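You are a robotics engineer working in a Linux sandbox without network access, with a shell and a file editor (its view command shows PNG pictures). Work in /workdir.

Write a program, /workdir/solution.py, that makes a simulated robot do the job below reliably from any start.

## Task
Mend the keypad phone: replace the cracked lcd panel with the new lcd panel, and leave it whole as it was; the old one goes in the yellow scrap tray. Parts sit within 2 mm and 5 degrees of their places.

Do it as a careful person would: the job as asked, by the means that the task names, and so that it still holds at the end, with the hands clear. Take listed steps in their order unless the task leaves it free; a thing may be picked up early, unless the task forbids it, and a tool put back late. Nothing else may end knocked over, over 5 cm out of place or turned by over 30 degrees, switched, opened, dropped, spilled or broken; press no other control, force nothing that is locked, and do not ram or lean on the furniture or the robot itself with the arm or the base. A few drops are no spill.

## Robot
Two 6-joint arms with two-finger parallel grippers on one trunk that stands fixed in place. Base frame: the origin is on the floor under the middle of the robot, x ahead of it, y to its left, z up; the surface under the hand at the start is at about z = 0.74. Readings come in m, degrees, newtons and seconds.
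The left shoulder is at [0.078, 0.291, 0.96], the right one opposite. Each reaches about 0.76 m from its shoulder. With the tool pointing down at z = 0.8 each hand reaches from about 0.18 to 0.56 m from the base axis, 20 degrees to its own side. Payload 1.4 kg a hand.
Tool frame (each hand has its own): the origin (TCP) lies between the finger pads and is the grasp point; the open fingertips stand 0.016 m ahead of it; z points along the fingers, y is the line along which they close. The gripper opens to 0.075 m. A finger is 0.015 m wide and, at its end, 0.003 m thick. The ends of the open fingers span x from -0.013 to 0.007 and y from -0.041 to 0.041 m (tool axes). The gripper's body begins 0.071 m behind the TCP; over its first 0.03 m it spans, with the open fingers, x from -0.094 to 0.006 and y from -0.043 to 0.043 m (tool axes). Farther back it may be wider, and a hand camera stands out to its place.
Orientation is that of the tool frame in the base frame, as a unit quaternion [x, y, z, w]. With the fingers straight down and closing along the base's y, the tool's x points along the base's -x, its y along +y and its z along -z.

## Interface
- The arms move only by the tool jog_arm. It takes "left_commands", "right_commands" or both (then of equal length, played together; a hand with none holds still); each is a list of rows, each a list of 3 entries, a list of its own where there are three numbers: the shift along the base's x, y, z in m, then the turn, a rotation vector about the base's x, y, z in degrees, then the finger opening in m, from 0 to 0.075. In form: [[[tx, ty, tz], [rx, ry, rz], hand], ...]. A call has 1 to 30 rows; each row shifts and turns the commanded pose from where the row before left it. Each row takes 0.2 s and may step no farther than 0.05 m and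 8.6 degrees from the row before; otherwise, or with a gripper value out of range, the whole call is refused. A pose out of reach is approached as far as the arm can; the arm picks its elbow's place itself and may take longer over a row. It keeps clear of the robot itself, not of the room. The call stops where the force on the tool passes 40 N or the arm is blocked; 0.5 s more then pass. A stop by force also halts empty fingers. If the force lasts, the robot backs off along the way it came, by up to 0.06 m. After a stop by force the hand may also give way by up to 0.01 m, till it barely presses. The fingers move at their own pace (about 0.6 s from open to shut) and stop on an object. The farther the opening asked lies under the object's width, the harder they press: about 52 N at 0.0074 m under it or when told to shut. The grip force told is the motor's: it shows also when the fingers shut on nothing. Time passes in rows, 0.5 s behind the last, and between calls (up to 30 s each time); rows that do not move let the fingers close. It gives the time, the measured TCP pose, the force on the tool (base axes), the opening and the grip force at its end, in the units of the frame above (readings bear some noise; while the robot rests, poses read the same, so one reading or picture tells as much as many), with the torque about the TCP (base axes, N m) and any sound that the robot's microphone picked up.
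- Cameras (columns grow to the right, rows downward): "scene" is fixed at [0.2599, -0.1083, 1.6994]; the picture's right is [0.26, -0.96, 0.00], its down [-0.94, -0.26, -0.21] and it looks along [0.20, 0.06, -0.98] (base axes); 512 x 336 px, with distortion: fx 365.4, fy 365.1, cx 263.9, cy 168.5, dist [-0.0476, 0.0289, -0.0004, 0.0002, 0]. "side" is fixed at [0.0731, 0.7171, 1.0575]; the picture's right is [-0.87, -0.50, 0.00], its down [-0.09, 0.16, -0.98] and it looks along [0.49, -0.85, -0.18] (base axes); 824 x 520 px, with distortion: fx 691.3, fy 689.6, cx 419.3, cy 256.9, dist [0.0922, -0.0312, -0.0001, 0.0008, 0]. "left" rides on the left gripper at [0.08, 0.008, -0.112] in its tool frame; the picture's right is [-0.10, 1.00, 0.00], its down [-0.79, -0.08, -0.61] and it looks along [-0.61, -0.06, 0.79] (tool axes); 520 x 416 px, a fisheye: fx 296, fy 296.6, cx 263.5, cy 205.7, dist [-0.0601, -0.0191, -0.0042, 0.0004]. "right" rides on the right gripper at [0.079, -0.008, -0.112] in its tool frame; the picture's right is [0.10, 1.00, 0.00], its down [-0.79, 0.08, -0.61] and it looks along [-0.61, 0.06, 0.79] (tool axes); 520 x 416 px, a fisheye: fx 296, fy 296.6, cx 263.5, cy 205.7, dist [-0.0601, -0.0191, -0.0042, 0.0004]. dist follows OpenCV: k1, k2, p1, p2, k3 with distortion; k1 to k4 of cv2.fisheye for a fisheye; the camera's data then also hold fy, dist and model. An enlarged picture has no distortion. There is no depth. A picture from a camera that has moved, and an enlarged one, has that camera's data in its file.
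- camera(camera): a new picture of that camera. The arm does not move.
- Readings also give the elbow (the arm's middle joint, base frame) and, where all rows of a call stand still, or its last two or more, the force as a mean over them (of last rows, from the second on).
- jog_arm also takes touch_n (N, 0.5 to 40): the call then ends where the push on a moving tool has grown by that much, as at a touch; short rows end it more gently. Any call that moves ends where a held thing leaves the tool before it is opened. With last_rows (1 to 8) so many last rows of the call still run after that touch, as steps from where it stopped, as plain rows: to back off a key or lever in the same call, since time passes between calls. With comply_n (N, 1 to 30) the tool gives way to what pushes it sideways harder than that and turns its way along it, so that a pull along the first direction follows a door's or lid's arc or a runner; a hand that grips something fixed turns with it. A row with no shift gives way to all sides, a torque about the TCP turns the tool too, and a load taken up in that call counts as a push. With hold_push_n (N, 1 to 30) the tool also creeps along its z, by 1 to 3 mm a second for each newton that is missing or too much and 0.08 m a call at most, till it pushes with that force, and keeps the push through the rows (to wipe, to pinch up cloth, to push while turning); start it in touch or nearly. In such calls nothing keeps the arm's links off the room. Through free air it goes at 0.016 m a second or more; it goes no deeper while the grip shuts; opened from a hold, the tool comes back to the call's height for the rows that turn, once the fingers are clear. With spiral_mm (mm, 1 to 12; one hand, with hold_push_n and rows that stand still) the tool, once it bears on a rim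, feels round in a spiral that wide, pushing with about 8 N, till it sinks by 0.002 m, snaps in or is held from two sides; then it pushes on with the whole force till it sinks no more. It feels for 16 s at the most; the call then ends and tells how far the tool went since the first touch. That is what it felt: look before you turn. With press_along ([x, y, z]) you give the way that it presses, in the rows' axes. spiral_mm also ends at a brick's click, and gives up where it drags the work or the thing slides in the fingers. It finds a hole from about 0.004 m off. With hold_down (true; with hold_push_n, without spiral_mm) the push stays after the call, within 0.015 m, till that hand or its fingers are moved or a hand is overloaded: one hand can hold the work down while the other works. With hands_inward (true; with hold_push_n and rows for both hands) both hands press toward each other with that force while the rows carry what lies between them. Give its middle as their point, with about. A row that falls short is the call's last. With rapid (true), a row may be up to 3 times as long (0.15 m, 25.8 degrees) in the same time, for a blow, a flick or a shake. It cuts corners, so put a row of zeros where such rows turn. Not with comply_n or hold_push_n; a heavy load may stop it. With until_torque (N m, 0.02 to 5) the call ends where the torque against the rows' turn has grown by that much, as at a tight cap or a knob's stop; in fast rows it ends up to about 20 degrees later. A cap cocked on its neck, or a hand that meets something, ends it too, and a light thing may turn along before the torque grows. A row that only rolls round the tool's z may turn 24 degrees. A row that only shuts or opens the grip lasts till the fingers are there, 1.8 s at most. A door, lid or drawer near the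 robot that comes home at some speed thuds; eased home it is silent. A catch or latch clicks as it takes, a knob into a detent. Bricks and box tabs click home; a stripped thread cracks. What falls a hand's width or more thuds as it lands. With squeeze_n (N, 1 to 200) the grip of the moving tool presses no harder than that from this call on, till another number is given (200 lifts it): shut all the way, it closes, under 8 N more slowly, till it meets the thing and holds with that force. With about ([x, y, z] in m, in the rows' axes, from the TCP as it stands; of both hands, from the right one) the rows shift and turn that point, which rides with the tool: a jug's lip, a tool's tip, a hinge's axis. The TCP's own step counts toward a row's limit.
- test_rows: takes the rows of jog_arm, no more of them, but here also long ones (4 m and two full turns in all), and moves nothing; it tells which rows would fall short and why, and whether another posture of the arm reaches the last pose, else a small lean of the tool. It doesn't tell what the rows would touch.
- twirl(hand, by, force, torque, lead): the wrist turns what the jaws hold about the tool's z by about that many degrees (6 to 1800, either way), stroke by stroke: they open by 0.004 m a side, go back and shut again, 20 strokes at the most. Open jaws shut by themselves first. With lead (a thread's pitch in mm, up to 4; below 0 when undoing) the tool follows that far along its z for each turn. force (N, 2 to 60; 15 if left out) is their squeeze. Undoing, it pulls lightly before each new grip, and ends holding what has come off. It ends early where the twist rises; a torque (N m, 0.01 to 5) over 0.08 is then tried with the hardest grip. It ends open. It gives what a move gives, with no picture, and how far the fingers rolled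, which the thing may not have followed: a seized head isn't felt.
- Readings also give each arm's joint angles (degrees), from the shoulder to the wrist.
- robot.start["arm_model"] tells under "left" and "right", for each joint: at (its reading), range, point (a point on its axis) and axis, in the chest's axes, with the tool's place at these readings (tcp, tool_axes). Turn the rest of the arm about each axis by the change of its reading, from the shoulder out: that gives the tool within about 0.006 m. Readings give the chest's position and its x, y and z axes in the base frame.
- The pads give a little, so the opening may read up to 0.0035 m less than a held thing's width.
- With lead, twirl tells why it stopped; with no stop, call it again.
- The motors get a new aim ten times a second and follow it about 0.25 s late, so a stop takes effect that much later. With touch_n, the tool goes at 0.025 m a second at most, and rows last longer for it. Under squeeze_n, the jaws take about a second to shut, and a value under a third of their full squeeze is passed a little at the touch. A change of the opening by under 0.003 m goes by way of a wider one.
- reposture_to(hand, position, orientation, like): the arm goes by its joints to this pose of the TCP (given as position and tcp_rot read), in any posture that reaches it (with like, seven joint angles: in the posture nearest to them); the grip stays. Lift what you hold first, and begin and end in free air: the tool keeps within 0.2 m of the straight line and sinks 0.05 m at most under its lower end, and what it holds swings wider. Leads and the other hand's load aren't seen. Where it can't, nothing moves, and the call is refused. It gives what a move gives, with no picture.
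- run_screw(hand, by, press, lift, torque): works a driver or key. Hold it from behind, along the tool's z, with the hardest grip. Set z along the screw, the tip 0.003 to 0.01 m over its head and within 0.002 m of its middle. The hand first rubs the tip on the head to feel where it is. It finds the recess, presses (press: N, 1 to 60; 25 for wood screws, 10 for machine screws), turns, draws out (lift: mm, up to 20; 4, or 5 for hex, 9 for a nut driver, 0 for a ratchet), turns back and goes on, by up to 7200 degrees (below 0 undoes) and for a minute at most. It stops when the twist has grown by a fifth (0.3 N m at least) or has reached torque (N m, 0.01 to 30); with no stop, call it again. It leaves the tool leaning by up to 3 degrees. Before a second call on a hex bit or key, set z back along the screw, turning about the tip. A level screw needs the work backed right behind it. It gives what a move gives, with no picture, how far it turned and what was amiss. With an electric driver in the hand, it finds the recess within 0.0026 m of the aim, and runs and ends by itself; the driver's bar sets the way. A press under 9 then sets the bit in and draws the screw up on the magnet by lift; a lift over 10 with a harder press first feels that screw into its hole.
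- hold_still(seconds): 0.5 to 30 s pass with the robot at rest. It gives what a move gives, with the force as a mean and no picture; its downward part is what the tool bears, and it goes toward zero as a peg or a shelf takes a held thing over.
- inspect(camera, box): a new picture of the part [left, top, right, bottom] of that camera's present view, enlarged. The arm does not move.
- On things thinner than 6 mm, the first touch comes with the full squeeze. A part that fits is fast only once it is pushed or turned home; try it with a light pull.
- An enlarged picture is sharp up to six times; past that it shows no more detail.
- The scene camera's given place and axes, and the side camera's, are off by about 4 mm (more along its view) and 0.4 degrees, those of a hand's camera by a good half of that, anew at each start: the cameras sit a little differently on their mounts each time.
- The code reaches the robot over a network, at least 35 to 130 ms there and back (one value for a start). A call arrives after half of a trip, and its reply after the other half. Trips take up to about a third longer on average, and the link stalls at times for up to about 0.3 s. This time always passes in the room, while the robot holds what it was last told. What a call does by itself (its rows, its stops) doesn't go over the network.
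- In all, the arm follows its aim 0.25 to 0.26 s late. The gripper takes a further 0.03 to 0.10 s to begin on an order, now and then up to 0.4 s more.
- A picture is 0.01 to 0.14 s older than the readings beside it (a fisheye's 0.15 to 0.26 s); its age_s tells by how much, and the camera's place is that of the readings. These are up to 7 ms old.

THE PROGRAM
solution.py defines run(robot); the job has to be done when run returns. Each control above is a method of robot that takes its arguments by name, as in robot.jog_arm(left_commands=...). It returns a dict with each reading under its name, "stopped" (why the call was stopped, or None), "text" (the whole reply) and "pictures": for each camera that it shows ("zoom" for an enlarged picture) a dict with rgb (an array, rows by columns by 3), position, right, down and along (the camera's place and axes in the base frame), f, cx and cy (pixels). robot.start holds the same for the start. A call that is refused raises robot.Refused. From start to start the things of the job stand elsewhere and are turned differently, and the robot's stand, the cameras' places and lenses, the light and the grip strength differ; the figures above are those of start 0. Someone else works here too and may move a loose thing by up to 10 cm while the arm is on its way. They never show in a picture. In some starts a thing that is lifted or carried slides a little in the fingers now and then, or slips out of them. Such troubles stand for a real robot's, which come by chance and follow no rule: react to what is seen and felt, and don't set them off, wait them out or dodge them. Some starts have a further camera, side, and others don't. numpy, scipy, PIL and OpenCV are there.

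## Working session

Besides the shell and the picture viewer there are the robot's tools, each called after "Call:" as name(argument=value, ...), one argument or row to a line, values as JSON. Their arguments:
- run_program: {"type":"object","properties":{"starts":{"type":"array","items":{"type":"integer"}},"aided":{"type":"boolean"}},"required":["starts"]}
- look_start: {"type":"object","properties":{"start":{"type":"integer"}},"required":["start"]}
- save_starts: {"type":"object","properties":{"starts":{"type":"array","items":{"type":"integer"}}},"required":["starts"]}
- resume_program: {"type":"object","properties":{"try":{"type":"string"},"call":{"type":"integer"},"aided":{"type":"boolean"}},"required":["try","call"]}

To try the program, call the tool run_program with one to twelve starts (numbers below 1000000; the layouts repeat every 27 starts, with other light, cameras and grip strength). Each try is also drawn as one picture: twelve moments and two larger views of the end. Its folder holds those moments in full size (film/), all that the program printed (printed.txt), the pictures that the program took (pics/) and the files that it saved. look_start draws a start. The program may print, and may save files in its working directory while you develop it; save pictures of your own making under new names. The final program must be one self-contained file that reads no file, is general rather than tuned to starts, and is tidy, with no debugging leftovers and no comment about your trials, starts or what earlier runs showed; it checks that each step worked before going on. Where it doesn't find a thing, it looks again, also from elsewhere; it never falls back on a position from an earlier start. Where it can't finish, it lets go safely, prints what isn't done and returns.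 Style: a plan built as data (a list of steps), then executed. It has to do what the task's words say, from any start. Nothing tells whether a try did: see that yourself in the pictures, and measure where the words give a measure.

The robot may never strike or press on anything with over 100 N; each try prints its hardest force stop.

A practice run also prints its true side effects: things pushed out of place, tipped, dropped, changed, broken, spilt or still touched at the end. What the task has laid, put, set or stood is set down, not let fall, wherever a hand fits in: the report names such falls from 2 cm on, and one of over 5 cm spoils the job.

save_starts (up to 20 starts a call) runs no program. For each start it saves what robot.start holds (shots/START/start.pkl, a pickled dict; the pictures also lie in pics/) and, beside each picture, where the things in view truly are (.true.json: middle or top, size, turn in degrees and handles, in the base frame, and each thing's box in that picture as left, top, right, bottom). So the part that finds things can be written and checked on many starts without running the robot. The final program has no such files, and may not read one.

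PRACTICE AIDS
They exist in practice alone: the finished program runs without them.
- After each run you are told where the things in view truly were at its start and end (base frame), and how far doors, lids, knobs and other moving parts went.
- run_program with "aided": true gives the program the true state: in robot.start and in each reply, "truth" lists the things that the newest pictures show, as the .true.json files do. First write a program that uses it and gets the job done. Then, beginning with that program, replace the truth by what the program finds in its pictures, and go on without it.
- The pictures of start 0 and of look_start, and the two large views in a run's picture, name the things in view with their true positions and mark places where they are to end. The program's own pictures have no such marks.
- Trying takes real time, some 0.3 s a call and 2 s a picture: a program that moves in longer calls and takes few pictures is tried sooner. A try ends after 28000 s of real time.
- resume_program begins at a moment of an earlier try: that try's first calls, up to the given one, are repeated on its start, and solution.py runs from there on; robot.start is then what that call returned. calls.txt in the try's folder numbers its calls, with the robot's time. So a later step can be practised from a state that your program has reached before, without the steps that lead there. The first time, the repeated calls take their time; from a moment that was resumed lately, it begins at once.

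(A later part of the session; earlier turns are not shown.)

Call:
run_program(
  starts=[0,1,2,4,7,10],
)

```text
start 0: the program ran to its end; ended at 115 s after 78 calls; force stops 0; side effects: none; picture: runs/029_start0/film.png
truly, at the start (base frame, m): new lcd panel middle [0.549, -0.059, 0.742], turned -57.0 degrees; front housing middle [0.53, 0.092, 0.768], turned -90.0 degrees; rear housing middle [0.53, 0.092, 0.772], turned -90.0 degrees; red back cover middle [0.53, 0.092, 0.777], turned -90.0 degrees; scrap tray top [0.396, 0.026, 0.744], turned 2.0 degrees; yellow scrap tray middle [0.396, 0.026, 0.752], turned 2.0 degrees; purple cell middle [0.455, -0.233, 0.772], turned 98.0 degrees; purple cell middle [0.505, -0.233, 0.772], turned -90.0 degrees; purple cell middle [0.455, -0.283, 0.772], turned 145.0 degrees; purple cell middle [0.505, -0.283, 0.772], turned -43.0 degrees; purple cell middle [0.455, -0.333, 0.772], turned -168.0 degrees; purple cell middle [0.505, -0.333, 0.772], turned 4.0 degrees; purple cell middle [0.455, -0.383, 0.772], turned -121.0 degrees; purple cell middle [0.505, -0.383, 0.772], turned 51.0 degrees; blue control board middle [0.59, -0.308, 0.755], turned -92.0 degrees
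truly, at the end (base frame, m): new lcd panel middle [0.549, -0.059, 0.742], turned -57.0 degrees; front housing middle [0.53, 0.092, 0.768], turned -90.0 degrees; rear housing middle [0.53, 0.092, 0.772], turned -90.0 degrees; red back cover middle [0.53, 0.092, 0.777], turned -90.0 degrees; scrap tray top [0.396, 0.026, 0.744], turned 2.0 degrees; purple cell middle [0.455, -0.383, 0.772], turned -121.0 degrees; purple cell middle [0.455, -0.333, 0.772], turned -168.0 degrees; purple cell middle [0.455, -0.283, 0.772], turned 145.0 degrees; purple cell middle [0.505, -0.383, 0.772], turned 51.0 degrees; power bank base middle [0.515, -0.503, 0.794], turned -90.0 degrees; purple cell middle [0.505, -0.333, 0.772], turned 4.0 degrees; purple cell middle [0.455, -0.233, 0.772], turned 98.0 degrees; purple cell middle [0.505, -0.283, 0.772], turned -43.0 degrees; purple cell middle [0.505, -0.233, 0.772], turned -90.0 degrees

start 1: the program crashed; ended at 78 s after 49 calls; force stops 0; side effects: none; picture: runs/029_start1/film.png
truly, at the start (base frame, m): new lcd panel middle [0.468, -0.131, 0.75], turned -103.0 degrees; front housing middle [0.53, 0.042, 0.768], turned -90.0 degrees; rear housing middle [0.53, 0.042, 0.772], turned -90.0 degrees; red back cover middle [0.53, 0.042, 0.777], turned -90.0 degrees; scrap tray top [0.592, -0.108, 0.744], turned 59.0 degrees; purple cell middle [0.455, -0.283, 0.772], turned 98.0 degrees; purple cell middle [0.455, -0.333, 0.772], turned 145.0 degrees; purple cell middle [0.505, -0.283, 0.772], turned -90.0 degrees; purple cell middle [0.455, -0.383, 0.772], turned -168.0 degrees; purple cell middle [0.505, -0.333, 0.772], turned -43.0 degrees; purple cell middle [0.505, -0.383, 0.772], turned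 4.0 degrees; purple cell middle [0.455, -0.433, 0.772], turned -121.0 degrees; yellow scrap tray middle [0.592, -0.108, 0.752], turned 59.0 degrees; purple cell middle [0.505, -0.433, 0.772], turned 51.0 degrees; blue control board middle [0.59, -0.358, 0.755], turned -92.0 degrees
truly, at the end (base frame, m): new lcd panel middle [0.468, -0.131, 0.75], turned -103.0 degrees; white flat battery middle [0.53, 0.062, 0.775], turned -90.0 degrees; front housing middle [0.53, 0.042, 0.768], turned -90.0 degrees; rear housing middle [0.53, 0.042, 0.772], turned -90.0 degrees; red back cover middle [0.357, 0.253, 0.743], turned 173.0 degrees; scrap tray top [0.592, -0.108, 0.744], turned 59.0 degrees; purple cell middle [0.455, -0.433, 0.772], turned -121.0 degrees; purple cell middle [0.455, -0.383, 0.772], turned -168.0 degrees; purple cell middle [0.455, -0.333, 0.772], turned 145.0 degrees; purple cell middle [0.455, -0.283, 0.772], turned 98.0 degrees; purple cell middle [0.505, -0.433, 0.772], turned 51.0 degrees; purple cell middle [0.505, -0.383, 0.772], turned 4.0 degrees; purple cell middle [0.505, -0.333, 0.772], turned -43.0 degrees; purple cell middle [0.505, -0.283, 0.772], turned -90.0 degrees; power bank base middle [0.515, -0.553, 0.794], turned -90.0 degrees; blue control board middle [0.59, -0.358, 0.755], turned -92.0 degrees
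Traceback (most recent call last):
  File "solution.py", line 1308, in run
    try: main(rec)
         ~~~~^^^^^
  File "solution.py", line 1322, in main
    job.fit(COVER)
    ~~~~~~~^^^^^^^
  File "solution.py", line 1203, in fit
    arm, _ = self.fetch(part, lambda *_: seat, for_phone=True)
             ~~~~~~~~~~^^^^^^^^^^^^^^^^^^^^^^^^^^^^^^^^^^^^^^^
  File "solution.py", line 1050, in fetch
    self.pick(part, arm, grip)
    ~~~~~~~~~^^^^^^^^^^^^^^^^^
  File "solution.py", line 1062, in pick
    self.see(arm, part, 16)
    ~~~~~~~~^^^^^^^^^^^^^^^
  File "solution.py", line 954, in see
    raise Trouble(f"the {part.name} is not where it was")
<run_path>.Trouble: the cover is not where it was

start 2: the program ran to its end; ended at 122 s after 88 calls; force stops 0; side effects: none; picture: runs/029_start2/film.png
truly, at the start (base frame, m): new lcd panel middle [0.456, -0.069, 0.742], turned -82.0 degrees; front housing middle [0.53, 0.142, 0.768], turned -90.0 degrees; rear housing middle [0.53, 0.142, 0.772], turned -90.0 degrees; red back cover middle [0.53, 0.142, 0.777], turned -90.0 degrees; scrap tray top [0.584, -0.059, 0.744], turned -77.0 degrees; purple cell middle [0.455, -0.183, 0.772], turned 98.0 degrees; purple cell middle [0.455, -0.233, 0.772], turned 145.0 degrees; purple cell middle [0.505, -0.183, 0.772], turned -90.0 degrees; purple cell middle [0.455, -0.283, 0.772], turned -168.0 degrees; purple cell middle [0.505, -0.233, 0.772], turned -43.0 degrees; purple cell middle [0.505, -0.283, 0.772], turned 4.0 degrees; purple cell middle [0.455, -0.333, 0.772], turned -121.0 degrees; yellow scrap tray middle [0.584, -0.059, 0.752], turned -77.0 degrees; purple cell middle [0.505, -0.333, 0.772], turned 51.0 degrees; blue control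 board middle [0.59, -0.258, 0.755], turned -92.0 degrees
truly, at the end (base frame, m): new lcd panel middle [0.456, -0.069, 0.742], turned -82.0 degrees; front housing middle [0.53, 0.142, 0.768], turned -90.0 degrees; rear housing middle [0.53, 0.142, 0.772], turned -90.0 degrees; red back cover middle [0.53, 0.142, 0.777], turned -90.0 degrees; scrap tray top [0.584, -0.059, 0.744], turned -77.0 degrees; purple cell middle [0.455, -0.333, 0.772], turned -121.0 degrees; purple cell middle [0.455, -0.283, 0.772], turned -168.0 degrees; power bank base middle [0.515, -0.453, 0.794], turned -90.0 degrees; purple cell middle [0.505, -0.333, 0.772], turned 51.0 degrees; purple cell middle [0.455, -0.233, 0.772], turned 145.0 degrees; purple cell middle [0.505, -0.283, 0.772], turned 4.0 degrees; purple cell middle [0.455, -0.183, 0.772], turned 98.0 degrees; purple cell middle [0.505, -0.233, 0.772], turned -43.0 degrees

start 4: the program ran to its end; ended at 126 s after 92 calls; force stops 0; side effects: none; picture: runs/029_start4/film.png
truly, at the start (base frame, m): new lcd panel middle [0.48, -0.13, 0.742], turned -124.0 degrees; front housing middle [0.53, 0.092, 0.768], turned -90.0 degrees; rear housing middle [0.53, 0.092, 0.772], turned -90.0 degrees; red back cover middle [0.53, 0.092, 0.777], turned -90.0 degrees; scrap tray top [0.606, -0.06, 0.744], turned -74.0 degrees; purple cell middle [0.455, -0.233, 0.772], turned 98.0 degrees; purple cell middle [0.455, -0.283, 0.772], turned 145.0 degrees; purple cell middle [0.505, -0.233, 0.772], turned -90.0 degrees; purple cell middle [0.505, -0.283, 0.772], turned -43.0 degrees; purple cell middle [0.455, -0.333, 0.772], turned -168.0 degrees; purple cell middle [0.505, -0.333, 0.772],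 turned 4.0 degrees; purple cell middle [0.455, -0.383, 0.772], turned -121.0 degrees; purple cell middle [0.505, -0.383, 0.772], turned 51.0 degrees; yellow scrap tray middle [0.606, -0.06, 0.752], turned -74.0 degrees; blue control board middle [0.59, -0.308, 0.755], turned -92.0 degrees
truly, at the end (base frame, m): new lcd panel middle [0.48, -0.13, 0.742], turned -124.0 degrees; front housing middle [0.53, 0.092, 0.768], turned -90.0 degrees; rear housing middle [0.53, 0.092, 0.772], turned -90.0 degrees; red back cover middle [0.53, 0.092, 0.777], turned -90.0 degrees; scrap tray top [0.606, -0.06, 0.744], turned -74.0 degrees; purple cell middle [0.455, -0.383, 0.772], turned -121.0 degrees; purple cell middle [0.455, -0.333, 0.772], turned -168.0 degrees; purple cell middle [0.455, -0.283, 0.772], turned 145.0 degrees; purple cell middle [0.505, -0.383, 0.772], turned 51.0 degrees; power bank base middle [0.515, -0.503, 0.794], turned -90.0 degrees; purple cell middle [0.505, -0.333, 0.772], turned 4.0 degrees; purple cell middle [0.455, -0.233, 0.772], turned 98.0 degrees; purple cell middle [0.505, -0.283, 0.772], turned -43.0 degrees; purple cell middle [0.505, -0.233, 0.772], turned -90.0 degrees

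start 7: the program crashed; ended at 16 s after 10 calls; force stops 0; side effects: none; picture: runs/029_start7/film.png
truly, at the start (base frame, m): new lcd panel middle [0.449, -0.165, 0.742], turned -117.0 degrees; front housing middle [0.53, 0.042, 0.768], turned -90.0 degrees; rear housing middle [0.53, 0.042, 0.772], turned -90.0 degrees; red back cover middle [0.53, 0.042, 0.777], turned -90.0 degrees; scrap tray top [0.575, -0.15, 0.744], turned -133.0 degrees; purple cell middle [0.455, -0.283, 0.772], turned 98.0 degrees; purple cell middle [0.455, -0.333, 0.772], turned 145.0 degrees; purple cell middle [0.505, -0.283, 0.772], turned -90.0 degrees; purple cell middle [0.505, -0.333, 0.772], turned -43.0 degrees; purple cell middle [0.455, -0.383, 0.772], turned -168.0 degrees; yellow scrap tray middle [0.575, -0.15, 0.752], turned -133.0 degrees; purple cell middle [0.505, -0.383, 0.772], turned 4.0 degrees; purple cell middle [0.455, -0.433, 0.772], turned -121.0 degrees; purple cell middle [0.505, -0.433, 0.772], turned 51.0 degrees; blue control board middle [0.59, -0.358, 0.755], turned -92.0 degrees
truly, at the end (base frame, m): new lcd panel middle [0.449, -0.165, 0.742], turned -117.0 degrees; front housing middle [0.53, 0.042, 0.768], turned -90.0 degrees; rear housing middle [0.53, 0.042, 0.772], turned -90.0 degrees; red back cover middle [0.53, 0.042, 0.777], turned -90.0 degrees; scrap tray top [0.575, -0.15, 0.744], turned -133.0 degrees; yellow scrap tray middle [0.575, -0.15, 0.752], turned -133.0 degrees; purple cell middle [0.455, -0.283, 0.772], turned 98.0 degrees; purple cell middle [0.505, -0.283, 0.772], turned -90.0 degrees; purple cell middle [0.455, -0.333, 0.772], turned 145.0 degrees; purple cell middle [0.505, -0.333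, 0.772], turned -43.0 degrees; purple cell middle [0.455, -0.383, 0.772], turned -168.0 degrees; blue control board middle [0.59, -0.358, 0.755], turned -92.0 degrees; purple cell middle [0.505, -0.383, 0.772], turned 4.0 degrees; leaflet middle [0.819, 0.129, 0.873], turned -95.0 degrees; grey top plate middle [0.68, -0.358, 0.752], turned -88.0 degrees; purple cell middle [0.455, -0.433, 0.772], turned -121.0 degrees
Traceback (most recent call last):
  File "solution.py", line 1308, in run
    try: main(rec)
         ~~~~^^^^^
  File "solution.py", line 1311, in main
    job=robot.job=Job(robot); job.prepare(); job.poses[COVER]=job.seat_of(COVER); F=job.poses[PHONE]
                              ~~~~~~~~~~~^^
  File "solution.py", line 1174, in prepare
    self.look_at_phone(arm, 30)
    ~~~~~~~~~~~~~~~~~~^^^^^^^^^
  File "solution.py", line 928, in look_at_phone
    raise Trouble(f"the {arm.side} hand's camera does not make out the holder")
<run_path>.Trouble: the right hand's camera does not make out the holder

start 10: the program ran to its end; ended at 152 s after 109 calls; force stops 0; side effects: none; picture: runs/029_start10/film.png
truly, at the start (base frame, m): new lcd panel middle [0.397, -0.042, 0.742], turned -91.0 degrees; front housing middle [0.53, 0.042, 0.768], turned -90.0 degrees; rear housing middle [0.53, 0.042, 0.772], turned -90.0 degrees; red back cover middle [0.53, 0.042, 0.777], turned -90.0 degrees; scrap tray top [0.606, -0.113, 0.744], turned -152.0 degrees; purple cell middle [0.455, -0.283, 0.772], turned 98.0 degrees; purple cell middle [0.455, -0.333, 0.772], turned 145.0 degrees; purple cell middle [0.505, -0.283, 0.772], turned -90.0 degrees; purple cell middle [0.505, -0.333, 0.772], turned -43.0 degrees; purple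 cell middle [0.455, -0.383, 0.772], turned -168.0 degrees; purple cell middle [0.505, -0.383, 0.772], turned 4.0 degrees; purple cell middle [0.455, -0.433, 0.772], turned -121.0 degrees; yellow scrap tray middle [0.606, -0.113, 0.752], turned -152.0 degrees; purple cell middle [0.505, -0.433, 0.772], turned 51.0 degrees; blue control board middle [0.59, -0.358, 0.755], turned -92.0 degrees; grey top plate middle [0.68, -0.358, 0.752], turned -88.0 degrees
truly, at the end (base frame, m): new lcd panel middle [0.397, -0.042, 0.742], turned -91.0 degrees; front housing middle [0.53, 0.042, 0.768], turned -90.0 degrees; rear housing middle [0.53, 0.042, 0.772], turned -90.0 degrees; red back cover middle [0.53, 0.042, 0.777], turned -90.0 degrees; scrap tray top [0.606, -0.113, 0.744], turned -152.0 degrees; purple cell middle [0.455, -0.433, 0.772], turned -121.0 degrees; purple cell middle [0.455, -0.383, 0.772], turned -168.0 degrees; purple cell middle [0.455, -0.333, 0.772], turned 145.0 degrees; purple cell middle [0.455, -0.283, 0.772], turned 98.0 degrees; purple cell middle [0.505, -0.433, 0.772], turned 51.0 degrees; purple cell middle [0.505, -0.383, 0.772], turned 4.0 degrees; purple cell middle [0.505, -0.333, 0.772], turned -43.0 degrees; purple cell middle [0.505, -0.283, 0.772], turned -90.0 degrees; power bank base middle [0.515, -0.553, 0.794], turned -90.0 degrees; blue control board middle [0.59, -0.358, 0.755], turned -92.0 degrees
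```

```bash
cd /workdir; for r in runs/029_*; do echo "## $r"; grep -av "sync\|lined\|search\|fingers\|holder\|direct" $r/trace.txt | cut -c1-190; tail -3 $r/printed.txt; done
```

```text
## runs/029_start0
  wide 0.67 64 0.73 67
before regain n 13 tip [438.64 140.98 857.67] aim-q [-0.22 -0.08 -0.51 -0.42  0.71 -0.07] F [-1.20  0.10 -0.30] w 75.0
after n 14 tip [438.35 140.42 857.70] aim-q [-0.05 -0.02  0.04 -0.06  0.09  0.01] F [0.20 0.20 0.00] w 75.0
[ 0.05  0.02 -0.04  0.06 -0.09 -0.01] 26.7 None
still [ 0.00 -0.01  0.00  0.01 -0.00  0.00]
PICK cover left (270, 0) n 15
  wide 0.62 73 0.89 85
  see cover 0.95 100 moved [ 1.09 -0.13  0.72  0.27  1.93  0.05] at [524.07  97.98 774.64] tilt 1.95 seat [ 1.09 -0.13  0.72  0.27  1.93  0.05]
  see cover 0.93 99 moved [-0.00  0.11 -0.68 -0.17 -0.36 -0.06] at [524.07  98.09 773.96] tilt 1.57 seat [ 1.09 -0.02  0.04  0.11  1.57 -0.02]
  see cover 0.92 98 moved [-0.01  0.02 -0.03 -0.04  0.09  0.02] at [524.05  98.11 773.94] tilt 1.66 seat [ 1.07 -0.00  0.02  0.07  1.66 -0.00]
  grip 47.4 n 23 [ 0.05  0.08  0.84 -0.46 -0.11  0.14]
  [call 24] None pop
  load cover 0.9 81 w 47.4 moved [-0.05  0.18  0.06  0.04  0.12 -0.06] held [ 0.05 -0.26  0.30  0.43 -0.01 -0.07]
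SET DOWN cover [356.00 260.00 740.00] n 25
  load cover 0.84 76 w 47.4 moved [ 0.21 -0.11 -0.41  0.14 -0.30  0.18] held [-0.04 -0.45  0.72  0.15 -0.20 -0.23]
   land 8.01 8.01 sank 7.82 ahead [0.16 2.07 0.15 0.19 0.04 0.02] lag 1.49 push 0.61 F [-2.80  0.40  5.60]
  see cover 0.87 92 moved [-0.62  1.92  2.55  0.04  1.45 -0.06] at [357.38 262.28 742.55] tilt 1.45 seat 
PICK cover left (270, 0) n 45
  see cover 0.84 97 moved [-9.96  3.86 -4.49 -0.13 -2.19  0.25] at [347.42 266.14 738.06] tilt 0.75 seat 
  see cover 0.87 92 moved [ 0.18 -1.03  0.91  0.83  0.60  0.13] at [347.60 265.11 738.97] tilt 0.75 seat 
   land 5 5 sank 4.57 ahead [ 0.09  2.35 -0.03  0.08  0.01  0.10] lag 1.27 push 1.01 F [-1.40  0.30  5.90]
  grip 47.6 n 53 [ 1.33 -2.13  0.45  0.56 -0.34  0.27]
  load cover 0.88 80 w 47.6 moved [-0.60  0.03 -0.31 -0.35  0.16 -0.08] held [-0.05 -0.99  0.32 -0.16 -0.23 -0.19]
FIT cover n 55
  load cover 0.89 81 w 47.6 moved [-0.09 -0.17  0.45 -0.16 -0.31 -0.10] held [ 0.04 -0.83 -0.14 -0.00  0.08 -0.09]
  seat [-0.64 -0.86 24.78 -0.26 -0.40 -0.71]
  seat [ 1.22 -0.59  4.04  0.24  0.17 -0.08]
  seat [ 1.23 -0.23  4.54  0.39  0.10 -0.08]
  [call 71] None snap
   land 3 3 sank 5.65 ahead [ 0.01  1.83 -0.05  0.13 -0.00  0.00] lag 1.42 push 0.71 F [-4.70  1.70  0.50]
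  load cover 0.89 81 w 47.5 moved [-0.04 -0.10  0.13 -0.35  0.08 -0.05] held [ 0.08 -0.73 -0.27  0.35  0.00 -0.03]
  home? [ 0.02  0.09  0.07  0.30  0.09  0.42  0.02 -0.03 -0.57  0.30 -0.03 -0.21]
  see cover 0.93 99 moved [ 0.11 -0.07 -0.00  0.03  0.10 -0.14] at [523.08  98.04 773.92] tilt 0.11 seat [ 0.11 -0.07 -0.00  0.03  0.10 -0.14]
  home? [-0.03 -0.01  0.01  0.25 -0.01  0.07 -0.03 -0.13 -0.08  0.25 -0.13 -0.02]
## runs/029_start1
  wide 0.57 75 0.8 98
  wide 0.79 88 0.79 88
before regain n 13 tip [468.93  93.24 864.89] aim-q [-0.47  0.00 -0.36 -0.38  0.47  0.01] F [ 0.40  0.20 -0.70] w 75.2
after n 14 tip [468.90  92.57 864.81] aim-q [-0.06 -0.03  0.03  0.04  0.04 -0.01] F [0.30 0.70 0.70] w 75.2
[ 0.06  0.03 -0.03 -0.04 -0.04  0.01] 27.1 None
still [-0.01 -0.00  0.00  0.00  0.00 -0.00]
PICK cover left (270, 10) n 15
  see cover 0.85 99 moved [ 0.08 -0.04  0.22 -0.07 -0.02 -0.01] at [536.70  48.52 774.36] tilt 0.07 seat [ 0.08 -0.04  0.22 -0.07 -0.02 -0.01]
  see cover 0.92 107 moved [-0.03 -0.02 -0.15  0.14 -0.19  0.01] at [536.67  48.50 774.21] tilt 0.22 seat [ 0.05 -0.06  0.07  0.07 -0.21  0.00]
  see cover 0.9 104 moved [ 0.01 -0.04 -0.03 -0.01  0.01 -0.01] at [536.69  48.46 774.18] tilt 0.2 seat [ 0.06 -0.10  0.04  0.06 -0.19 -0.01]
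  grip 47.5 n 25 [-0.11  0.25 -0.17  0.77  0.23 -0.23]
  [call 26] None pop
  load cover 0.88 91 w 47.5 moved [-0.15 -0.15  0.02  0.03  0.38 -0.08] held [  0.12  -0.10   2.31 -10.80  -0.63   0.27]
SET DOWN cover [370.00 260.00 740.00] n 27
  load cover 0.89 92 w 47.5 moved [ 0.15 -0.11 -0.87  0.21 -0.71  0.13] held [  0.01  -0.16   3.19 -11.48  -0.93   0.13]
   land 9.45 9.45 sank 9.26 ahead [ 0.03  2.31 -0.03  0.10  0.01 -0.03] lag 1.56 push 0.61 F [-0.90 -0.50  3.70]
  see cover 0.83 96 moved [ 0.12 -0.03  1.95  0.01 -0.59  0.08] at [369.48 259.28 741.95] tilt 0.59 seat 
PICK cover left (270, 5) n 47
  see cover 0.56 59 moved [10.49 -0.64  4.47 -2.37 -0.00  0.31] at [379.97 258.64 746.43] tilt 2.43 seat 
  File "solution.py", line 954, in see
    raise Trouble(f"the {part.name} is not where it was")
<run_path>.Trouble: the cover is not where it was
## runs/029_start10
  wide 0.48 46 0.76 80
before regain n 13 tip [453.55  95.91 860.50] aim-q [-0.10 -0.33 -0.70 -0.01  0.29  0.11] F [-0.70  0.30 -0.80] w 75.1
after n 14 tip [453.24  95.12 860.44] aim-q [-0.10 -0.01  0.01  0.02  0.02 -0.02] F [ 0.10 -0.30 -1.20] w 75.1
[ 0.10  0.01 -0.01 -0.02 -0.02  0.02] 27.0 None
still [-0.01 -0.00  0.00  0.00  0.00 -0.00]
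PICK cover left (270, 0) n 15
  see cover 0.9 94 moved [ 0.56  0.23 -0.28  0.09  1.19 -0.07] at [530.45  44.65 773.82] tilt 1.2 seat [ 0.56  0.23 -0.28  0.09  1.19 -0.07]
  see cover 0.91 96 moved [-0.36 -0.13 -0.38 -0.04 -0.51  0.15] at [530.09  44.52 773.44] tilt 0.69 seat [ 0.19  0.10 -0.66  0.05  0.69  0.08]
  see cover 0.9 95 moved [ 0.06  0.02 -0.24 -0.17 -0.17 -0.12] at [530.15  44.54 773.20] tilt 0.53 seat [ 0.26  0.12 -0.90 -0.12  0.52 -0.05]
  grip 47.4 n 23 [ 0.40  1.17 -1.46  0.08  0.29 -0.10]
  [call 24] None pop
  load cover 0.87 81 w 47.4 moved [-0.03 -0.69  0.34  0.01 -0.26 -0.03] held [ 0.03 -0.48  2.32 -0.10 -0.03  0.13]
SET DOWN cover [362.00 260.00 740.00] n 25
  load cover 0.82 80 w 47.4 moved [ 0.01  0.00 -0.14  0.27  0.04  0.12] held [ 0.02 -0.49  2.46 -0.02 -0.30  0.03]
   land 6.65 6.65 sank 5.23 ahead [-0.03  2.51  0.13  0.20  0.00  0.01] lag 1.61 push 0.59 F [-2.40  0.70  6.40]
  see cover 0.87 92 moved [-0.64 -2.62  5.51  0.22  0.12  0.14] at [363.58 257.44 745.51] tilt 0.25 seat 
PICK cover left (270, 0) n 46
  see cover 0.88 95 moved [-12.18   3.20  -3.95   0.51   1.45   0.21] at [351.40 260.64 741.55] tilt 1.74 seat 
  see cover 0.88 93 moved [ 0.48 -0.58 -3.23  0.06  0.31 -0.07] at [351.88 260.06 738.33] tilt 2.05 seat 
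  see cover 0.91 96 moved [ 0.08 -0.03 -0.01 -0.15  0.02  0.01] at [351.97 260.03 738.31] tilt 2.02 seat 
   land 5 5 sank 6.66 ahead [-0.15  2.00 -0.07  0.15  0.02  0.00] lag 1.3 push 0.99 F [-1.50  0.80  4.50]
  grip 47.4 n 56 [ 1.14  0.77  1.77 -0.18 -0.60  0.14]
  load cover 0.89 79 w 47.4 moved [-0.88  0.18  0.22  0.21  0.41 -0.16] held [ 0.07 -0.05 -0.18 -0.19 -0.06  0.02]
FIT cover n 58
  load cover 0.8 72 w 47.4 moved [-0.07  0.04  0.01  0.05  0.26  0.09] held [ 0.14 -0.09 -0.19 -0.24 -0.32 -0.07]
  wide 0.54 45 0.93 78
  seat [ 7.20  1.43 30.67 -3.40 -1.15 -0.15]
  seat [-0.10 -2.41  1.31  0.28 -0.52 -0.39]
  seat [-1.09 -1.82  7.17  0.46 -0.33 -0.14]
  seat [ 0.17 -0.82  4.86  0.54 -0.02  0.20]
  seat [ 0.39 -0.42  8.16  0.73  0.12 -0.16]
  seat [ 0.42 -1.92  7.60  0.36  0.05 -0.20]
   land 3 3 sank 6.42 ahead [ 0.02  1.44  0.69 -0.32  0.00  0.09] lag 1.43 push 0.75 F [-7.40  3.20  0.30]
   land 3 7 sank 6.57 ahead [ 0.03  1.42  1.58 -0.81 -0.01 -0.01] lag 1.43 push 0.75 F [-0.20 -0.20  2.10]
   land 3 11 sank 7.8 ahead [ 0.06  1.85  1.29 -0.58  0.07  0.07] lag 1.43 push 0.75 F [-3.90  1.00  3.70]
  [call 103] None snap
  load cover 0.87 79 w 47.9 moved [ 0.08 -0.04  0.04 -0.94 -0.41 -0.11] held [ 0.06 -0.05 -0.23  0.70  0.10  0.05]
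  home? [ 0.01  0.16 -0.20  0.37  0.16 -0.52  0.01  0.00 -0.71  0.37  0.00 -1.03]
  see cover 0.82 87 moved [ 0.23  0.05 -0.38  0.22 -0.03 -0.21] at [530.12  44.46 773.72] tilt 0.22 seat [ 0.23  0.05 -0.38  0.22 -0.03 -0.21]
  home? [ 0.01  0.14 -0.61  0.44  0.14 -0.18  0.01 -0.04 -0.58  0.44 -0.04 -0.15]
## runs/029_start2
before regain n 13 tip [452.60 157.10 864.14] aim-q [-0.42 -0.23 -0.57  0.01  0.65 -0.12] F [-1.10 -0.50 -1.10] w 74.7
after n 14 tip [452.33 156.42 864.05] aim-q [-0.04 -0.02  0.00 -0.00  0.11 -0.07] F [ 0.50 -0.90  0.50] w 74.7
[ 0.04  0.02 -0.00  0.00 -0.11  0.07] 25.7 None
still [-0.01 -0.00  0.00  0.00 -0.00 -0.08]
PICK cover left (270, 0) n 15
  see cover 0.81 87 moved [ 0.13  0.04 -0.64  0.17 -0.02 -0.05] at [533.79 138.46 773.43] tilt 0.17 seat [ 0.13  0.04 -0.64  0.17 -0.02 -0.05]
  see cover 0.88 93 moved [ 0.08  0.04 -0.23 -0.22  0.44 -0.03] at [533.87 138.50 773.20] tilt 0.43 seat [ 0.21  0.08 -0.88 -0.06  0.42 -0.08]
  see cover 0.88 93 moved [-0.00  0.08 -0.14 -0.02  0.04  0.08] at [533.87 138.58 773.06] tilt 0.47 seat [ 0.21  0.16 -1.02 -0.08  0.47 -0.00]
  grip 47.5 n 26 [-0.03 -0.11 -0.71 -0.95 -0.02  0.33]
  [call 27] None pop
  load cover 0.8 71 w 47.5 moved [ 0.07 -0.47  0.60 -0.30 -0.03 -0.06] held [-0.05  0.58  1.31  1.25  0.05 -0.25]
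SET DOWN cover [366.00 260.00 740.00] n 28
  load cover 0.87 80 w 47.5 moved [ 0.06  0.08 -0.20  0.01 -0.15  0.02] held [ 0.03  0.54  1.51  1.10  0.02 -0.27]
   land 7.46 7.46 sank 8.3 ahead [ 0.17  1.91 -0.04  0.08  0.03  0.08] lag 1.41 push 0.61 F [-1.40  0.00  4.00]
  see cover 0.83 88 moved [ 0.11 -0.59  0.35 -0.04  0.09 -0.21] at [365.17 259.93 740.35] tilt 0.1 seat 
PICK cover left (270, 0) n 48
  see cover 0.86 91 moved [8.59 0.62 2.40 0.12 0.35 0.34] at [373.76 260.55 742.75] tilt 0.44 seat 
  see cover 0.91 97 moved [-0.29 -0.60 -1.83 -0.04 -0.03 -0.03] at [373.47 259.95 740.91] tilt 0.41 seat 
  see cover 0.92 97 moved [ 0.38  0.21 -0.05  0.02 -0.05  0.00] at [373.85 260.16 740.87] tilt 0.36 seat 
   land 5 5 sank 4.91 ahead [-0.04  2.23  0.07 -0.12  0.10  0.01] lag 1.21 push 1.0 F [-2.40 -1.00  5.40]
  grip 47.4 n 58 [ 1.79  0.63  0.37 -0.12 -0.74  0.10]
  load cover 0.9 82 w 47.4 moved [-0.48  0.08 -0.19  0.25  0.21 -0.10] held [ 0.02 -1.21  0.21 -0.51 -0.20  0.00]
FIT cover n 60
  load cover 0.82 75 w 47.4 moved [-0.03  0.08 -0.02  0.08  0.23  0.05] held [ 0.05 -1.29  0.24 -0.59 -0.43 -0.04]
  seat [-4.14  3.93 22.10  0.10 -0.17 -0.27]
  seat [ 0.61 -1.10  6.10 -0.05 -0.87 -0.18]
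  seat [ 0.09 -0.28  5.31 -0.05 -0.62  0.03]
  seat [ 0.67 -0.15  5.20 -0.10 -0.80  0.04]
   land 3 3 sank 4.54 ahead [-0.06  1.89 -0.03  0.08  0.00  0.01] lag 1.38 push 0.68 F [-2.20  0.40  1.00]
  [call 82] None snap
  load cover 0.9 82 w 47.4 moved [ 0.02  0.12 -0.16  0.09  0.17 -0.06] held [ 0.03 -1.40  0.40 -0.67 -0.61  0.02]
  home? [ 0.28  0.12 -0.95 -0.03  0.12 -1.14  0.28  0.25 -0.98 -0.03  0.25 -1.18]
  see cover 0.87 93 moved [ 0.24  0.04 -0.75 -0.00  0.46  0.02] at [533.90 138.46 773.33] tilt 0.46 seat [ 0.24  0.04 -0.75 -0.00  0.46  0.02]
  home? [ 0.26  0.03 -0.56  0.22  0.03 -0.56  0.26  0.05 -0.94  0.22  0.05 -0.95]
## runs/029_start4
  wide 0.74 77 0.74 77
before regain n 13 tip [447.50 120.83 861.45] aim-q [-0.24 -0.09 -0.94  0.25  0.41  0.10] F [ 0.00 -0.80  0.20] w 75.0
after n 14 tip [447.19 120.35 861.22] aim-q [-0.07 -0.04  0.02 -0.02  0.01 -0.01] F [ 0.10  0.10 -0.20] w 75.0
[ 0.07  0.04 -0.02  0.02 -0.01  0.01] 25.8 None
still [-0.04  0.01 -0.00 -0.01 -0.02 -0.00]
PICK cover left (270, 0) n 15
  see cover 0.93 100 moved [ 0.18 -0.10  0.29 -0.04  0.07 -0.07] at [528.72  89.07 774.20] tilt 0.07 seat [ 0.18 -0.10  0.29 -0.04  0.07 -0.07]
  see cover 0.92 97 moved [-0.01  0.11 -0.11 -0.00  0.14  0.02] at [528.71  89.18 774.09] tilt 0.21 seat [ 0.16  0.01  0.18 -0.04  0.20 -0.05]
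  see cover 0.94 100 moved [ 0.05 -0.01  0.02 -0.06  0.16 -0.02] at [528.76  89.17 774.10] tilt 0.38 seat [ 0.21 -0.00  0.19 -0.10  0.37 -0.07]
  grip 47.2 n 28 [ 0.27  0.79 -1.28  0.65  0.14 -0.15]
  [call 29] None pop
  load cover 0.89 81 w 47.2 moved [-0.02  0.05 -0.25  0.07  0.12 -0.04] held [ 0.01 -0.84  2.73 -0.72 -0.26  0.19]
SET DOWN cover [360.00 250.00 740.00] n 30
  load cover 0.84 77 w 47.2 moved [ 0.40 -0.20 -0.68 -0.26 -0.36  0.08] held [-0.12 -1.19  3.45 -1.11 -0.05  0.10]
   land 7.67 7.67 sank 8.57 ahead [-0.00  1.90  0.02  0.12  0.00  0.01] lag 1.45 push 0.6 F [-3.20  0.60  3.90]
  see cover 0.85 92 moved [-0.19 -0.22  1.49 -0.44 -0.54 -0.00] at [358.41 249.77 741.49] tilt 0.7 seat 
PICK cover left (270, 0) n 50
  see cover 0.9 94 moved [11.29  0.35  3.11  0.32  0.75  0.20] at [369.70 250.13 744.60] tilt 0.24 seat 
  see cover 0.88 93 moved [-0.17  0.15 -3.44 -0.34 -0.31 -0.12] at [369.53 250.28 741.16] tilt 0.47 seat 
  see cover 0.84 89 moved [ 0.31 -1.06 -0.44  0.12 -0.37  0.13] at [369.84 249.22 740.72] tilt 0.59 seat 
   land 5 5 sank 6.31 ahead [ 0.01  2.34 -0.04  0.24 -0.01 -0.02] lag 1.48 push 1.01 F [-1.90 -0.90  6.40]
  grip 47.7 n 62 [-1.17 -1.21  1.01 -0.30 -0.24  0.39]
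  load cover 0.84 75 w 47.7 moved [-0.76  0.05 -0.06  0.18  0.51  0.06] held [-0.03  1.76  0.06  0.25  0.15 -0.44]
FIT cover n 64
  load cover 0.86 79 w 47.3 moved [-0.01 -0.09 -2.43  1.40  0.03 -0.26] held [-0.02  1.90  2.44 -1.15  0.11 -0.18]
  seat [-4.50  0.90 22.78  1.13 -0.13 -0.36]
  seat [ 1.83  0.00  5.63 -0.08 -0.37  0.03]
  seat [ 0.10 -0.72  5.50 -0.03 -0.06 -0.16]
  seat [ 1.51 -0.75  4.32 -0.05 -0.03 -0.07]
   land 3 3 sank 1.16 ahead [0.02 2.20 0.34 0.05 0.08 0.01] lag 1.47 push 0.7 F [-6.10  2.00  3.30]
  [call 86] None snap
  load cover 0.87 80 w 47.3 moved [ 0.02 -0.04  0.18 -0.29 -0.09  0.04] held [-0.04  1.93  2.27 -0.86  0.20 -0.21]
  home? [0.09 0.03 0.39 0.10 0.03 0.23 0.09 0.02 0.16 0.10 0.02 0.00]
  see cover 0.88 94 moved [ 0.08 -0.03  0.30  0.15  0.39  0.01] at [528.63  89.15 774.21] tilt 0.42 seat [ 0.08 -0.03  0.30  0.15  0.39  0.01]
  home? [ 0.09 -0.03  0.31  0.08 -0.03  0.61  0.09 -0.02 -0.02  0.07 -0.02  0.29]
## runs/029_start7
  wide 0.38 28 0.59 60
  File "solution.py", line 928, in look_at_phone
    raise Trouble(f"the {arm.side} hand's camera does not make out the holder")
<run_path>.Trouble: the right hand's camera does not make out the holder
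```

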